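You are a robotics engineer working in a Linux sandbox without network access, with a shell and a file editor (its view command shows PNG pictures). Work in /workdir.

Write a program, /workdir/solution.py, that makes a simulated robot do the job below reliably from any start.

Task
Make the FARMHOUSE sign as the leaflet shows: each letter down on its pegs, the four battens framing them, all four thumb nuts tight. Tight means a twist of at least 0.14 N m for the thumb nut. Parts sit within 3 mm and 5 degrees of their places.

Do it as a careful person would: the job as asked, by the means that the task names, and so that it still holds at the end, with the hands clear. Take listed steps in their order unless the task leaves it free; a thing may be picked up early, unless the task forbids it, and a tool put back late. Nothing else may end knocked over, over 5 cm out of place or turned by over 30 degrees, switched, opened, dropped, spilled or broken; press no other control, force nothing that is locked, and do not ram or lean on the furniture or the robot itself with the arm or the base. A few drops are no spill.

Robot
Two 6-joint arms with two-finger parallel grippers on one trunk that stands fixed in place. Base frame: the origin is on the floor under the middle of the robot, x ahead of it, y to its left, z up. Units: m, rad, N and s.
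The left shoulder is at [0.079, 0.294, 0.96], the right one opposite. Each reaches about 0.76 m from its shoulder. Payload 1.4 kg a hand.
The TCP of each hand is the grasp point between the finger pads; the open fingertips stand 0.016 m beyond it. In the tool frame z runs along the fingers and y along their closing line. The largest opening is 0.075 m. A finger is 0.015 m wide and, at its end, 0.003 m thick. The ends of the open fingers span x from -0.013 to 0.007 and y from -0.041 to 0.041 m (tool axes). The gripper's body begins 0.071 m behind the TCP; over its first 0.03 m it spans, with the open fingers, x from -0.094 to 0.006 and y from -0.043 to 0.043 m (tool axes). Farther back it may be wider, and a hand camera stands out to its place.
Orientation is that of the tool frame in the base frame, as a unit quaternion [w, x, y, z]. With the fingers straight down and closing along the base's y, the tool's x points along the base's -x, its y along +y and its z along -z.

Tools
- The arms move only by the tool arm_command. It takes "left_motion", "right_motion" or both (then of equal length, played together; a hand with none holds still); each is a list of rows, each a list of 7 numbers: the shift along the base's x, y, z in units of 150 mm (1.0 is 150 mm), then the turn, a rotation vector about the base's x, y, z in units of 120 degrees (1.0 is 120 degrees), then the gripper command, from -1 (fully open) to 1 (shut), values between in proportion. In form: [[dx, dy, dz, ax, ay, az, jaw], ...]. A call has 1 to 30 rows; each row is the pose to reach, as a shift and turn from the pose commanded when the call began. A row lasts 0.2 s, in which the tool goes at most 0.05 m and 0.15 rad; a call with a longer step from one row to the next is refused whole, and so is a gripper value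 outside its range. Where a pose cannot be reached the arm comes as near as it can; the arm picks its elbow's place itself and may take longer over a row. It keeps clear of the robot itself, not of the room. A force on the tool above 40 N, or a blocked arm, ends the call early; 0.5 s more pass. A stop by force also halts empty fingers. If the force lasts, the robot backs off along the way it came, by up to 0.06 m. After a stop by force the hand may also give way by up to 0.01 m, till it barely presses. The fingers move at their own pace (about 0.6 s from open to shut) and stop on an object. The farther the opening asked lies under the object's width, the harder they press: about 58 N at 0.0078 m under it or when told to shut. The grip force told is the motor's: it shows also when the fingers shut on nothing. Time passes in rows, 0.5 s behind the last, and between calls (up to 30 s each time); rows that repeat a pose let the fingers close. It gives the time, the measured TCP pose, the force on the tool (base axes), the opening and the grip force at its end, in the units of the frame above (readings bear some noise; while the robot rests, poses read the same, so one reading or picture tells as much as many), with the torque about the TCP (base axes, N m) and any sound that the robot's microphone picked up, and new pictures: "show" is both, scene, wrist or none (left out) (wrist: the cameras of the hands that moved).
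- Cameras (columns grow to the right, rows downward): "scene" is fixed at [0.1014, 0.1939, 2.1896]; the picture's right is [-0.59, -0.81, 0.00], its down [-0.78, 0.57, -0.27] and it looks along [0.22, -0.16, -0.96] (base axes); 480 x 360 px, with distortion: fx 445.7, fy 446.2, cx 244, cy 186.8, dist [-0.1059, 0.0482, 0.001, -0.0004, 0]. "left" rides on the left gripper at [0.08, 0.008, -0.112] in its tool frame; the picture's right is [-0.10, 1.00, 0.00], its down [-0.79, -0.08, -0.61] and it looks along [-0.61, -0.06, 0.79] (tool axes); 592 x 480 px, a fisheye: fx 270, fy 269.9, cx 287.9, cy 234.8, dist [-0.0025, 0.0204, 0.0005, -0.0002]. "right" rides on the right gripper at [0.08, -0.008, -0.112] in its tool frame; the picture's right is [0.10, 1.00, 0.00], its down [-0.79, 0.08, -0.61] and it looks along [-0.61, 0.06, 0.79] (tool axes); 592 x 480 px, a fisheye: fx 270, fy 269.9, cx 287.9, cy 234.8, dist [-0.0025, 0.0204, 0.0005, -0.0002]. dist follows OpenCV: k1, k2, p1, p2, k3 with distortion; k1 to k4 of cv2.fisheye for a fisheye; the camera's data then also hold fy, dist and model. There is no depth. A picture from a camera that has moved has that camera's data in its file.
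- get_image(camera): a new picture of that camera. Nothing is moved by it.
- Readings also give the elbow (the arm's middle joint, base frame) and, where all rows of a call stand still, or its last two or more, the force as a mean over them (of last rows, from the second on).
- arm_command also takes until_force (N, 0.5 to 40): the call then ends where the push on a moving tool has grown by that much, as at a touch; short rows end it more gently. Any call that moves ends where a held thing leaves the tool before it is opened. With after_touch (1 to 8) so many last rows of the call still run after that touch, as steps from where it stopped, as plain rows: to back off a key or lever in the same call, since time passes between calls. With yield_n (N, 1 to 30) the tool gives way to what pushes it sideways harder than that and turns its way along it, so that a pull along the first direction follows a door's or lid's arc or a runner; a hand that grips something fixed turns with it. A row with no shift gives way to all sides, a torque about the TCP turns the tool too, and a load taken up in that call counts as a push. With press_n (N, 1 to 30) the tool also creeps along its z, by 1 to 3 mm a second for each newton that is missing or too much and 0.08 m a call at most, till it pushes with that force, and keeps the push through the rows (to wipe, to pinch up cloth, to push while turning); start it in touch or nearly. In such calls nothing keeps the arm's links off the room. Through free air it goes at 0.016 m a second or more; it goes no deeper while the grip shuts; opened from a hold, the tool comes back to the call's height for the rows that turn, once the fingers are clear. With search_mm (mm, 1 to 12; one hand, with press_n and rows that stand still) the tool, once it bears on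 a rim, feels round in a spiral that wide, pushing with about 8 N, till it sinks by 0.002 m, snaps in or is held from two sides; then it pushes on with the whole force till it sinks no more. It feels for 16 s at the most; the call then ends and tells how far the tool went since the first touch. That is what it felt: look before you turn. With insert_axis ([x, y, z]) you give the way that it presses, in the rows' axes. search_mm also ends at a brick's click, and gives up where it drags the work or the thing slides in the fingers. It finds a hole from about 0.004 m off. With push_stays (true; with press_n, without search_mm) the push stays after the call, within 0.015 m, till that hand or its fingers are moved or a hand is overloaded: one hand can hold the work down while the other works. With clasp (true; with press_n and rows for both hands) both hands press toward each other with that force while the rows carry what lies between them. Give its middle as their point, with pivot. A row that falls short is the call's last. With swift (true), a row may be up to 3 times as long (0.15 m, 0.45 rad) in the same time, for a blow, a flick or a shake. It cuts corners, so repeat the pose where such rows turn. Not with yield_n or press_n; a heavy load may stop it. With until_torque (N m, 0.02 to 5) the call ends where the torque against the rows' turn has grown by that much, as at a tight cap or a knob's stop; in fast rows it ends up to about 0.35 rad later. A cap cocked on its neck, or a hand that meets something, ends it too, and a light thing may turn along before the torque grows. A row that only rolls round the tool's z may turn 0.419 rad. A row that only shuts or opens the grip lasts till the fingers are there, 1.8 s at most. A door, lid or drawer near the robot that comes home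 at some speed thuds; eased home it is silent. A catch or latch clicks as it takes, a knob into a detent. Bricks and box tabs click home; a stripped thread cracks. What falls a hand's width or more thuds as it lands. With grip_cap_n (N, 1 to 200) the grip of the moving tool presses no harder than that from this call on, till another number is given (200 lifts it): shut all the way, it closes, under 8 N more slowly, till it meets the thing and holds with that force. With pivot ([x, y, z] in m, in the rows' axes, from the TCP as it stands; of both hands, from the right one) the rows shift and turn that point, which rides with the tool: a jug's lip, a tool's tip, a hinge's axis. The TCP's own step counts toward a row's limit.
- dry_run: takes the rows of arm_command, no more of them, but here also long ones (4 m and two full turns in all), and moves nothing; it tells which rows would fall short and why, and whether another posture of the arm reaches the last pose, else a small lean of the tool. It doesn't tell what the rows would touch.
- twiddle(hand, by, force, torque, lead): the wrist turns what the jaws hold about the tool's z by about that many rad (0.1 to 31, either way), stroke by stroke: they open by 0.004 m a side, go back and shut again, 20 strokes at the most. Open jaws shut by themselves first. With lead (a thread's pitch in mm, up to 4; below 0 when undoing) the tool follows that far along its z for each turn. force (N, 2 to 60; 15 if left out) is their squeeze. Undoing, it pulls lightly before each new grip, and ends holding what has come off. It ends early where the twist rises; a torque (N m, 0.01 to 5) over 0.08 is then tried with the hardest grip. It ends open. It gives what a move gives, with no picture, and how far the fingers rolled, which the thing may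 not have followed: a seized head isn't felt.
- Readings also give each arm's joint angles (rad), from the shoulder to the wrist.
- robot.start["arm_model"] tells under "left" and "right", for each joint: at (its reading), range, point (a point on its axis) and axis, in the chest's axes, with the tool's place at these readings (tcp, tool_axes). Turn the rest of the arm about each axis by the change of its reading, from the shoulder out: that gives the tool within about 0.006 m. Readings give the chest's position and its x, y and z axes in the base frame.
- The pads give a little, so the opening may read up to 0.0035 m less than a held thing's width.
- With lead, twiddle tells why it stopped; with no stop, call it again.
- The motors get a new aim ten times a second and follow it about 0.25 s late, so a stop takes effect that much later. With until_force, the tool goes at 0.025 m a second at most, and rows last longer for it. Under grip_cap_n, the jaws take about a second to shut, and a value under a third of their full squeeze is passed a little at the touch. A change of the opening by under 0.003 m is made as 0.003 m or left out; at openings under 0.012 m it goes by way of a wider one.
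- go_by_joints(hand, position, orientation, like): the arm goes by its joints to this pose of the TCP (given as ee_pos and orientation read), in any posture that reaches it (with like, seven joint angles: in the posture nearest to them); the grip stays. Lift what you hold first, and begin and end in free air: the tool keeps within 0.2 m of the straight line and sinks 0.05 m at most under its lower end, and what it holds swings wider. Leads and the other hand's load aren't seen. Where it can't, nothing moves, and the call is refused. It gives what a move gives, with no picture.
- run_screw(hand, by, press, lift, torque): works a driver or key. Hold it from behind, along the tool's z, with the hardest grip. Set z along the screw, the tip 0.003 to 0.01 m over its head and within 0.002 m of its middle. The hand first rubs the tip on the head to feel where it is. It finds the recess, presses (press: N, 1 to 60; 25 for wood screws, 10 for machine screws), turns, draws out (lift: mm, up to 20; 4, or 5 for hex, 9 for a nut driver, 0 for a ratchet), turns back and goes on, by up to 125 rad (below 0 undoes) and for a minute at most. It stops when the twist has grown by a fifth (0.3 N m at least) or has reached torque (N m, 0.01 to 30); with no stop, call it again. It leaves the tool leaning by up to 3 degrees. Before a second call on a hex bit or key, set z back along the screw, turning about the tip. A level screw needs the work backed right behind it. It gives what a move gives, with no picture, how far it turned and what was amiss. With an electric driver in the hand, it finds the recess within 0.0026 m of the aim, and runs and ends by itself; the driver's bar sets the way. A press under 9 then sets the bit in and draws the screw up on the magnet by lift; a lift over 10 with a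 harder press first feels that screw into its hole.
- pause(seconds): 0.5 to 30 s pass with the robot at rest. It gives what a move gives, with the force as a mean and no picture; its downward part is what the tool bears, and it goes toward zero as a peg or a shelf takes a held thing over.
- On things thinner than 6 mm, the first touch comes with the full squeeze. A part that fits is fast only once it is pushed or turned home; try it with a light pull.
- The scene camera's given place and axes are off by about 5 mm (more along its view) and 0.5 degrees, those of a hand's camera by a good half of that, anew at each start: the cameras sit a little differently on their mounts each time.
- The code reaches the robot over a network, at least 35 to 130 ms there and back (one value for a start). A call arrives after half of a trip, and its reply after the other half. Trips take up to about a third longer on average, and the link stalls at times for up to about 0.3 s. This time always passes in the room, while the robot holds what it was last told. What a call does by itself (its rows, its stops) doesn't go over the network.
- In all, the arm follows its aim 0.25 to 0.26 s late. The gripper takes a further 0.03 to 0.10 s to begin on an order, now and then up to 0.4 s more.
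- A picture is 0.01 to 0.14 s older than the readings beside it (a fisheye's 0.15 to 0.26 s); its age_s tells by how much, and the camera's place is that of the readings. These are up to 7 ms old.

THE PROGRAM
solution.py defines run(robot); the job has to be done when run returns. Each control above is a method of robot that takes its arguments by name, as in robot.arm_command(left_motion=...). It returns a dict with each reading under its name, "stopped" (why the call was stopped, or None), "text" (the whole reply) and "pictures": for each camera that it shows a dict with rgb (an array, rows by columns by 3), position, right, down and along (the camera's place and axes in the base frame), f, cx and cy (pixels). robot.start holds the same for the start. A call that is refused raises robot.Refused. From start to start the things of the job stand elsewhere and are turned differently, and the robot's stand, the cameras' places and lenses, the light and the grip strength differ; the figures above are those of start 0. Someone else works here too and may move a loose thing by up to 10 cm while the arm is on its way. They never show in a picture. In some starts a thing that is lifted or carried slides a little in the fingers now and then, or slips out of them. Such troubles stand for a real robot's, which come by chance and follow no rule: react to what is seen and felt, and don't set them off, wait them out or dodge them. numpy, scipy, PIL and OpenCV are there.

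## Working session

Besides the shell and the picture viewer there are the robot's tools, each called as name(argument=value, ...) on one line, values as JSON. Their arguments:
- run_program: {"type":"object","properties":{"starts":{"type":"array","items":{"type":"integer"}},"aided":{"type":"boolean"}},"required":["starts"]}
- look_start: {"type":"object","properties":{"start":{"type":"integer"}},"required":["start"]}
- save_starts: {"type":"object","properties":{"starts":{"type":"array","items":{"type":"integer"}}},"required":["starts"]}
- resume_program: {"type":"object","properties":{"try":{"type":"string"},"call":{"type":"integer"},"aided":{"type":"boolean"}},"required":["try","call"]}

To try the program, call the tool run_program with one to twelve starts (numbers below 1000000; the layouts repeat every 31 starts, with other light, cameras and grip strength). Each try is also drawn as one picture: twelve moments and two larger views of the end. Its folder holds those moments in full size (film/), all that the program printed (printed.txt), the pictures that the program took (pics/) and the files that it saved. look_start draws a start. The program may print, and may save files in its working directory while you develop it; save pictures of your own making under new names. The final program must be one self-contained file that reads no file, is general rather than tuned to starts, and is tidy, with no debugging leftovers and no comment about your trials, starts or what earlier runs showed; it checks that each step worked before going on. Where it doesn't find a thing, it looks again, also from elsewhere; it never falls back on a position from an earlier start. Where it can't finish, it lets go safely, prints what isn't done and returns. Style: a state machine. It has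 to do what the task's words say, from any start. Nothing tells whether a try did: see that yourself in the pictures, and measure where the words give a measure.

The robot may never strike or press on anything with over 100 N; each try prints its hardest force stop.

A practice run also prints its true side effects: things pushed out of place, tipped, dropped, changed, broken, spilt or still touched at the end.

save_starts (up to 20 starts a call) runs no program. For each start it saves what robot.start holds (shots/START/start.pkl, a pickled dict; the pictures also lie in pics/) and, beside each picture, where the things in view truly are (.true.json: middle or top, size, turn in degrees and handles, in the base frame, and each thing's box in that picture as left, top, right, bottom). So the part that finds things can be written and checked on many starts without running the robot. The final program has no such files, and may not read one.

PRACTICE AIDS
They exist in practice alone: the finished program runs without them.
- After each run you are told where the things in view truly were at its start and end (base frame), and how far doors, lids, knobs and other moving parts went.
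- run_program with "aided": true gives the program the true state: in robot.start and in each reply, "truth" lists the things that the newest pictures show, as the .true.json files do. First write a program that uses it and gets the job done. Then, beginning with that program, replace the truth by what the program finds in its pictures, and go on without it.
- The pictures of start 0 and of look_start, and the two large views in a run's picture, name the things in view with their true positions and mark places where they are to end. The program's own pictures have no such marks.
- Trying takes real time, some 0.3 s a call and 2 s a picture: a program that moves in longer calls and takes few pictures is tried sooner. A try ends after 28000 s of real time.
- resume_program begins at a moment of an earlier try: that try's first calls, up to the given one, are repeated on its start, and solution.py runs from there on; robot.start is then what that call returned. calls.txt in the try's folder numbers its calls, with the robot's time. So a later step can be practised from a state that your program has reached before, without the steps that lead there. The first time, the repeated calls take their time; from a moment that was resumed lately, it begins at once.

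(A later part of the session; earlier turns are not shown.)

```bash
cd /workdir; wc -l src/*.py; cat src/p1*.py src/p5*.py
```

```text
   144 src/p1_geometry.py
   346 src/p2_shapes.py
   169 src/p3_view.py
   285 src/p4_find.py
   347 src/p5_robot.py
   582 src/p6_plan.py
   200 src/p7_cell.py
   590 src/p8_job.py
  2663 total
"""Builds the FARMHOUSE sign: nine letters, two short battens, two long battens, four thumb nuts.

Every part is found in the hand cameras' pictures, measured again in the fingers and steered onto
its pegs or studs against the board as the same picture shows it. Lengths are in metres and angles
in radians; the shapes of the parts are written in millimetres.
"""
import cv2
import numpy as np
from numpy.linalg import norm

MM = 0.001
DEG = np.pi / 180
UP = np.array([0.0, 0.0, 1.0])
SIDES = ("left", "right")


# ---------------------------------------------------------------- rigid motions

def turn(vector):
    return cv2.Rodrigues(np.asarray(vector, float))[0]


def turn_vector(R):
    w = np.array([R[2, 1] - R[1, 2], R[0, 2] - R[2, 0], R[1, 0] - R[0, 1]]) / 2
    sine, cosine = norm(w), (np.trace(R) - 1) / 2
    if cosine < -0.99:
        return cv2.Rodrigues(R)[0].ravel()
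    return w * (np.arctan2(sine, cosine) / sine if sine > 1e-12 else 1.0)


def frame(R=None, at=None):
    M = np.eye(4)
    if R is not None:
        M[:3, :3] = R
    if at is not None:
        M[:3, 3] = at
    return M


def shift(x=0.0, y=0.0, z=0.0):
    return frame(at=(x, y, z))


def flat(x, y, z, yaw):
    return frame(turn(UP * yaw), (x, y, z))


def small(d):
    """The motion for six numbers: a shift and a turn vector."""
    return frame(turn(d[3:6]), d[:3])


def six(M):
    return np.r_[M[:3, 3], turn_vector(M[:3, :3])]


def inverse(M):
    return frame(M[:3, :3].T, -M[:3, :3].T @ M[:3, 3])


def apply(M, points):
    return np.asarray(points) @ M[:3, :3].T + M[:3, 3]


def between(A, B, share):
    R = turn(share * turn_vector(B[:3, :3] @ A[:3, :3].T)) @ A[:3, :3]
    return frame(R, A[:3, 3] + share * (B[:3, 3] - A[:3, 3]))


def yaw_of(M):
    return np.arctan2(M[1, 0], M[0, 0])


def tilt_of(M):
    return np.arccos(np.clip(M[2, 2], -1, 1))


def wrap(angle):
    return (angle + np.pi) % (2 * np.pi) - np.pi


def unit(v):
    return v / (norm(v, axis=-1, keepdims=True) + 1e-12)


def spiral(count):
    """Level points that cover the plane evenly, from the middle outward."""
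    return np.sqrt(count) * np.array([np.cos(2.4 * count), np.sin(2.4 * count), 0])


def quaternion(R):
    v = turn_vector(R)
    return [float(a) for a in np.r_[np.cos(norm(v) / 2), unit(v) * np.sin(norm(v) / 2)]]


# ---------------------------------------------------------------- the arm's links

DOWN = np.diag([-1.0, 1.0, -1.0])
JOINT_AXES = np.array([[0, 0, 1], [0, 1, 0], [0, 1, 0], [0, 1, 0], [1, 0, 0], [0, 0, 1]], float)
JOINT_POINTS = np.array([[60, 0, 0], [80, 0, 0], [80, 0, 264], [325, 0, 324], [325, 0, 250], [325, 0, 250]]) * MM
TOOL_AT_ZERO = frame(DOWN, np.array([281, 0, 83.7]) * MM)
SHOULDER = {"left": np.array([0, 0.3, 0.96]), "right": np.array([0, -0.3, 0.96])}
UPPER_ARM, FOREARM, WRIST = 0.264, np.hypot(0.245, 0.06), 0.074
ELBOW_STRAIGHT = -np.arctan2(0.245, 0.06)
JOINT_LOW = np.array([-1.9, -1.0, ELBOW_STRAIGHT + 0.3, -177.5 * DEG, -87.5 * DEG, -117.5 * DEG])
JOINT_HIGH = np.array([1.9, 1.9, 1.3, -2.5 * DEG, 87.5 * DEG, 117.5 * DEG])


def forward(side, q, with_jacobian=False):
    M = frame(at=SHOULDER[side])
    axes, points = [], []
    for axis, point, angle in zip(JOINT_AXES, JOINT_POINTS, q):
        axes.append(M[:3, :3] @ axis)
        points.append(apply(M, point))
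        R = turn(axis * angle)
        M = M @ frame(R, point - R @ point)
    M = M @ TOOL_AT_ZERO
    if not with_jacobian:
        return M
    return M, np.vstack([np.cross(axes, M[:3, 3] - np.array(points)).T, np.transpose(axes)])


def backward(side, M):
    """The joint angles of a tool pose, elbow up; beyond its reach the arm is taken as stretched."""
    R = M[:3, :3] @ DOWN
    wrist = M[:3, 3] - SHOULDER[side] + R @ (JOINT_POINTS[5] - TOOL_AT_ZERO[:3, 3]) - JOINT_POINTS[0]
    swing = np.arctan2(wrist[1], wrist[0])
    Q = turn(-swing * UP) @ R
    pitch = np.arctan2(Q[0, 2], Q[2, 2])
    x = np.hypot(wrist[0], wrist[1]) - 0.02 + WRIST * np.sin(pitch)
    z = wrist[2] + WRIST * np.cos(pitch)
    a, b = UPPER_ARM, FOREARM
    d = np.clip(np.hypot(x, z), 0.05, a + b - 1e-9)
    shoulder = np.arctan2(x, z) - np.arccos((a * a + d * d - b * b) / (2 * a * d))
    elbow = np.pi - np.arccos((a * a + b * b - d * d) / (2 * a * b)) + ELBOW_STRAIGHT
    return np.array([swing, shoulder, elbow, pitch - shoulder - elbow,
                     -np.arcsin(np.clip(Q[1, 2], -1, 1)), np.arctan2(Q[1, 0], Q[1, 1])])


def pointing(yaw, pitch=0.0, lean=0.0):
    """Fingers down, the camera looking toward yaw; pitch lifts the fingers that way, lean sideways."""
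    return turn(UP * yaw) @ turn([0, -pitch, 0]) @ turn([lean, 0, 0]) @ DOWN


# ---------------------------------------------------------------- where the arms truly are

PLAY = np.array([6, 29, 15, 21, 18, 14]) * 1e-3
SAG = np.array([0, 5, 3, -1, 0, 0]) * 1e-3
BACKLASH = np.array([3.2, 2, 0.5, 3, 3.4, 3.2]) * 1e-3
FLEX = np.array([0, 45, 0, 94, 88, 0]) * 1e-3
STIFFNESS = np.array([80, 80, 80, 10, 10, 10.0])
MODEL_DOUBT = np.diag(np.square([0.8 * MM] * 3 + [0.003] * 3))
FULL_OPENING = 0.075


class Calibration:
    """A Kalman filter over the board's pose and, for each arm, the errors of its readings.

    An arm has six numbers each for joint offsets, the tool's seat, backlash and flex.
    """

    def __init__(self):
        arm = np.r_[np.zeros(12), BACKLASH, FLEX]
        doubt = np.r_[[0.02] * 3, [0.06] * 3, [1.5 * MM] * 3, [0.006] * 3, [0.001] * 6, [0.02] * 6]
        self.state = np.r_[0.45, 0, 0.748, -np.pi / 2, arm, arm]
        self.covariance = np.diag(np.square(np.r_[0.2, 0.2, 0.01, 0.3, doubt, doubt]))

    @staticmethod
    def place(side):
        start = 4 + 24 * SIDES.index(side)
        return slice(start, start + 24)

    @property
    def board(self):
        return flat(*self.state[:4])

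    @staticmethod
    def weight_levers(side, q):
        M, J = forward(side, q, True)
        centre = M[:3, :3] @ [-0.044, 0, -0.1]
        return -(J[:3] + np.cross(J[3:].T, centre).T)[2]

    def terms(self, side):
        return self.state[self.place(side)].reshape(4, 6)

    def true_joints(self, side, q, way):
        offsets, _, backlash, flex = self.terms(side)
        return q + offsets - backlash * way + flex * self.weight_levers(side, q + offsets)

    def read_joints(self, side, q, way):
        offsets, _, backlash, flex = self.terms(side)
        return q - offsets + backlash * way - flex * self.weight_levers(side, q)

    def predict(self, side, q, way):
        """The tool's pose, and how its pose against the board changes with the state."""
        true = self.true_joints(side, q, way)
        M, J = forward(side, true, True)
        M = M @ small(self.terms(side)[1])
        to_tool = np.kron(np.eye(2), M[:3, :3].T)
        J = to_tool @ J
        H = np.zeros((6, len(self.state)))
        H[:3, :3] = -M[:3, :3].T
        H[:, 3] = -to_tool @ np.r_[np.cross(UP, M[:3, 3] - self.state[:3]), UP]
        H[:, self.place(side)] = np.c_[J, np.eye(6), -J * way, J * self.weight_levers(side, true)]
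        return M, H

    def doubt(self, side, q, way):
        H = self.predict(side, q, way)[1]
        return H @ self.covariance @ H.T + MODEL_DOUBT

    def loosen_board(self, amount):
        self.covariance[[0, 1, 3], [0, 1, 3]] += np.square([amount, amount, amount / 0.3])

    def update(self, side, q, way, on_board, information):
        """Takes in the tool's pose as it was seen in the board's frame."""
        noise = np.linalg.inv(information + np.eye(6)) + MODEL_DOUBT
        before = self.state.copy()
        for _ in range(3):
            M, H = self.predict(side, q, way)
            surprise = six(inverse(M) @ self.board @ on_board) + H @ (self.state - before)
            gain = self.covariance @ H.T @ np.linalg.inv(H @ self.covariance @ H.T + noise)
            self.state = before + gain @ surprise
        self.covariance -= gain @ H @ self.covariance
        self.covariance = (self.covariance + self.covariance.T) / 2
        drifting = np.arange(6) + self.place(side).start
        self.covariance[drifting, drifting] += 0.0002 ** 2
        self.loosen_board(0.05 * MM)


class Arm:
    """One arm. Friction holds each joint back by its play, so commands lead the joint by as much."""

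    def __init__(self, side, calibration, reply):
        self.side, self.calibration = side, calibration
        self.outward = -1 if side == "left" else 1
        self.mount, self.gains = None, None
        self.play = {1: PLAY - SAG, -1: PLAY + SAG}
        self.read(reply)
        self.command = self.q.copy()
        self.jaw = -1.0
        self.in_step = False
        self.refused = []

    def read(self, reply):
        q = np.array(reply[self.side + "_joint angles"])[[0, 1, 3, 4, 5, 6]] - np.array([0, 0, 1, 1, 1, 0]) * np.pi / 2
        self.q = q * ([-1, 1, 1, 1, 1, 1] if self.side == "left" else [1, 1, 1, 1, -1, -1])
        self.opening = reply[self.side + "_opening"]
        self.twist = reply[self.side + "_moment"][2]

    @property
    def way(self):
        return np.tanh(2 * (self.command - self.q) / PLAY)

    @property
    def joints(self):
        return self.calibration.true_joints(self.side, self.q, self.way)

    @property
    def seat(self):
        return small(self.calibration.terms(self.side)[1])

    @property
    def tool(self):
        return self.tool_at(self.joints)

    def tool_at(self, joints):
        """The tool's pose in the board's frame."""
        return inverse(self.calibration.board) @ forward(self.side, joints) @ self.seat

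    def joints_for(self, tool):
        return backward(self.side, self.calibration.board @ tool @ inverse(self.seat))

    def offset(self, point):
        """The level way from the arm's first axis to a point, in the board's frame."""
        return (point - apply(inverse(self.calibration.board), SHOULDER[self.side] + JOINT_POINTS[0])) * [1, 1, 0]

    def within_reach(self, tool):
        """The pose, drawn toward the shoulder as far as the elbow needs."""
        for _ in range(20):
            if self.joints_for(tool)[2] > JOINT_LOW[2] - 0.05:
                break
            tool = shift(*(-2 * MM * unit(self.offset(tool[:3, 3])))) @ tool
        return tool

    def room(self, joints):
        """How far the joints keep from their ends, in radians."""
        q = joints - self.calibration.terms(self.side)[0]
        return min((q - JOINT_LOW - PLAY).min(), (JOINT_HIGH - PLAY - q).min())

    def plays(self, joints):
        """The leads that move the joints up and down; the shoulder's grow with the arm's reach."""
        load = np.array([1, 1 - 0.36 * joints[2], 1, 1, 1, 1])
        return self.play[1] * load, -self.play[-1] * load

    @property
    def slack(self):
        """The command under which the arm neither moves nor pushes."""
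        return self.q + np.mean(self.plays(self.q), 0)

    def commands_for(self, path, push=None, bearing=None):
        """Commands that take the true joints along a path; push is a force to add at its end, bearing one all along."""
        aim, command, commands = self.joints, self.command.copy(), []
        travel = np.abs(path - aim).max(0)
        up, down = self.plays(aim)
        present = np.clip(self.command - self.q, 1.4 * down, 1.4 * up) * (travel < 0.02)
        resting = (travel <= 0.001) & ((np.arange(6) == 2) | (push is not None))
        command = np.where(resting, self.slack, command)
        self.last_way = np.zeros(6)
        for joints in path:
            way = np.sign(joints - aim) * (np.abs(joints - aim) > 0.001)
            up, down = self.plays(joints)
            lead = np.where(way > 0, np.maximum(up, present), np.minimum(down, present))
            command = np.where(way != 0, self.calibration.read_joints(self.side, joints, way) + lead, command)
            aim = np.where(way != 0, joints, aim)
            self.last_way = np.where(way != 0, way, self.last_way)
            commands.append(command)
        if push is not None:
            commands += [command + share * self.strain(np.r_[push, 0, 0, 0]) for share in (0.33, 0.67, 1)]
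        if bearing is not None:
            strain = self.strain(np.r_[bearing, 0, 0, 0])
            commands = [self.command + share * strain for share in (0.33, 0.67, 1, 1)] + list(commands + strain)
        return list(np.clip(commands, JOINT_LOW - [0, 0, 0.15, 0, 0, 0], JOINT_HIGH))

    def strain(self, wrench):
        """What a force and a torque at the tool, in the board's axes, add to the joints' commands."""
        return self.rates(self.tool[:3, 3]).T @ wrench / STIFFNESS

    def rates(self, point):
        """How a point that rides with the tool shifts and turns for each joint, in the board's axes."""
        M, J = forward(self.side, self.joints, True)
        board = self.calibration.board
        lever = apply(board, point) - M[:3, 3]
        return np.kron(np.eye(2), board[:3, :3].T) @ np.r_[J[:3] + np.cross(J[3:].T, lever).T, J[3:]]

    def line(self, start, goal, step=0.012):
        """The true joint angles along a straight move of the tool."""
        size = max(norm(goal[:3, 3] - start[:3, 3]), 0.3 * norm(six(inverse(start) @ goal)[3:]))
        return [self.joints_for(between(start, goal, share)) for share in np.linspace(0, 1, int(size / step) + 2)[1:]]

    def learn_play(self, before):
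        for way, lead in zip((1, -1), self.plays(self.q)):
            sure = (self.last_way == way) & (way * (self.q - before) > 0.004)
            ratio = np.clip((self.command - self.q) / lead, 0.4, 1.6)
            self.play[way] = np.where(sure, self.play[way] * (0.9 + 0.1 * ratio), self.play[way])


class Trouble(Exception):
    """A step did not work."""


class Body:
    """The robot: moves the arms along paths of true joint angles and takes pictures."""

    def __init__(self, robot):
        self.robot = robot
        self.calibration = Calibration()
        self.arms = {side: Arm(side, self.calibration, robot.start) for side in SIDES}

    def read(self, reply):
        for arm in self.arms.values():
            arm.read(reply)
        return reply

    def take_command(self, arm):
        """Rows count from the commanded pose, which only a move by joints states outright."""
        M = forward(arm.side, np.clip(arm.q, JOINT_LOW, JOINT_HIGH))
        for rise in (0.01, 0.04):
            goal = shift(z=rise) @ M
            try:
                self.robot.go_by_joints(hand=arm.side, position=goal[:3, 3].tolist(), orientation=quaternion(goal[:3, :3]))
            except self.robot.Refused:
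                continue
            arm.command, arm.in_step = backward(arm.side, goal), True
            break
        self.read(self.robot.pause(seconds=0.5))

    @staticmethod
    def rows(arm, commands, jaw):
        origin = forward(arm.side, arm.command)
        poses = [forward(arm.side, command) for command in commands]
        return [[*((M[:3, 3] - origin[:3, 3]) / 0.15).tolist(),
                 *(turn_vector(M[:3, :3] @ origin[:3, :3].T) / (120 * DEG)).tolist(), float(jaw)] for M in poses]

    def send(self, commands, **options):
        """Plays equally long lists of joint commands, by arm."""
        steps = {arm: [arm.command] for arm in commands}
        for index in range(len(next(iter(commands.values())))):
            size = 0
            for arm, own in commands.items():
                A, B = forward(arm.side, steps[arm][-1]), forward(arm.side, own[index])
                size = max(size, norm(B[:3, 3] - A[:3, 3]) / 0.045, norm(six(inverse(A) @ B)[3:]) / 0.135)
            for arm, own in commands.items():
                steps[arm] += list(np.linspace(steps[arm][-1], own[index], int(size) + 2)[1:])
        for first in range(1, len(next(iter(steps.values()))), 22):
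            batch = {arm: own[first:first + 22] for arm, own in steps.items()}
            self.play({arm: self.rows(arm, own, arm.jaw) for arm, own in batch.items()},
                      {arm: own[-1] for arm, own in batch.items()}, **options)

    def play(self, rows, ends, **options):
        """Plays rows, by arm, that end at the given joint commands. A stop resets the commands of both arms."""
        reply = self.read(self.robot.arm_command(**{arm.side + "_motion": own for arm, own in rows.items()}, **options))
        if reply["stopped"] or "short" in reply["text"]:
            for arm in self.arms.values():
                arm.command, arm.in_step = arm.q.copy(), False
            raise Trouble("the move ended early: " + (reply["stopped"] or "out of reach"))
        for arm, end in ends.items():
            arm.command = end

    def follow(self, paths, push=None, bearing=None, free=True):
        """Takes arms along paths of true joint angles, together, and lets them come to rest."""
        for arm, path in paths.items():
            if path[-1][2] < ELBOW_STRAIGHT + 0.01:
                raise Trouble("the way is out of reach")
            if not arm.in_step:
                self.take_command(arm)
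        before = {arm: arm.q for arm in paths}
        commands = {arm: arm.commands_for(path, push, bearing) for arm, path in paths.items()}
        length = max(map(len, commands.values())) + 2
        self.send({arm: own + own[-1:] * (length - len(own)) for arm, own in commands.items()})
        if free and push is None and bearing is None:
            for arm in paths:
                arm.learn_play(before[arm])

    def move(self, goals, step=0.012, **options):
        """Moves tools, by arm, straight to their poses."""
        starts = {arm: arm.tool for arm in goals}
        goals = {arm: arm.within_reach(goal) for arm, goal in goals.items()}
        size = max(max(norm(goals[arm][:3, 3] - M[:3, 3]), 0.3 * norm(six(inverse(M) @ goals[arm])[3:]))
                   for arm, M in starts.items())
        shares = np.linspace(0, 1, int(size / step) + 2)[1:]
        self.follow({arm: [arm.joints_for(between(M, goals[arm], share)) for share in shares]
                     for arm, M in starts.items()}, **options)

    def settle(self, goals, tolerance):
        """Moves tools to their poses, again where the readings show them off."""
        for _ in range(3):
            self.move(goals, 0.007)
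            goals = {arm: goal for arm, goal in goals.items() if norm(arm.tool[:3, 3] - goal[:3, 3]) > tolerance}
            if not goals:
                break

    def stir(self, arms, force, twist=0.0):
        """Lets tools that bear on something push once round sideways, and twist to and fro."""
        wrenches = [np.r_[force * np.cos(angle), force * np.sin(angle), 0, 0, 0, twist * np.sin(2 * angle + force)]
                    for angle in np.arange(0, 391, 30) * DEG] + [np.zeros(6)]
        self.send({arm: [arm.command + arm.strain(wrench) for wrench in wrenches] for arm in arms})

    def stroke(self, arm, path, opening, squeeze):
        """Opens the fingers, swings along a path of true joint angles, grips and swings back."""
        commands = arm.commands_for(np.array(path + path[-2::-1]))
        out, back = commands[:len(path)], commands[len(path):]
        rows = (self.rows(arm, [arm.command] + out + out[-1:], 1 - 2 * opening / FULL_OPENING)
                + self.rows(arm, out[-1:] + back + back[-1:], 1.0))
        arm.jaw = 1.0
        self.play({arm: rows}, {arm: back[-1]}, swift=True, grip_cap_n=squeeze)

    def allows(self, arm, tool):
        """Whether the robot would go to a pose without meeting itself; notes a pose that it would not."""
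        joints = arm.joints_for(tool)
        commands = np.linspace(arm.command, self.calibration.read_joints(arm.side, joints, 0), 6)[1:]
        reply = self.robot.dry_run(**{arm.side + "_motion": self.rows(arm, commands, arm.jaw)})
        short = "5" in reply.get(arm.side + " hand would fall short", "").split("(")[0]
        if short:
            arm.refused.append(joints)
        return not short

    def relax(self, arms):
        """Takes the push out of arms, so that they stay where they are when the fingers let go."""
        self.send({arm: [arm.slack] * 2 for arm in arms})

    def jaws(self, openings, squeeze=200):
        for arm, opening in openings.items():
            arm.jaw = float(np.clip(1 - 2 * opening / FULL_OPENING, -1, 1))
        self.send({arm: [arm.command] * 3 for arm in openings}, grip_cap_n=squeeze)

    def look(self, arm):
        picture = self.robot.get_image(camera=arm.side)["pictures"][arm.side]
        if arm.mount is None:
            self.find_fingers(arm, picture)
        return View(picture, arm.tool, arm.mount, arm.opening, np.ones(3) if arm.gains is None else arm.gains)

    @staticmethod
    def find_fingers(arm, picture):
        """Takes the camera's place on the hand from the outline of the fingers."""
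        mount = nominal_mount(arm.side)
        view = View(picture, np.eye(4), mount, arm.opening, np.ones(3))
        prior = np.diag(1 / np.square([5 * MM] * 3 + [1e-5] * 3))
        fit = view.align(finger_edges(arm.opening), inverse(mount), prior, (14, 8, 4, 2, 2))
        arm.mount = inverse(fit.pose) if fit.share > 0.6 else mount
```

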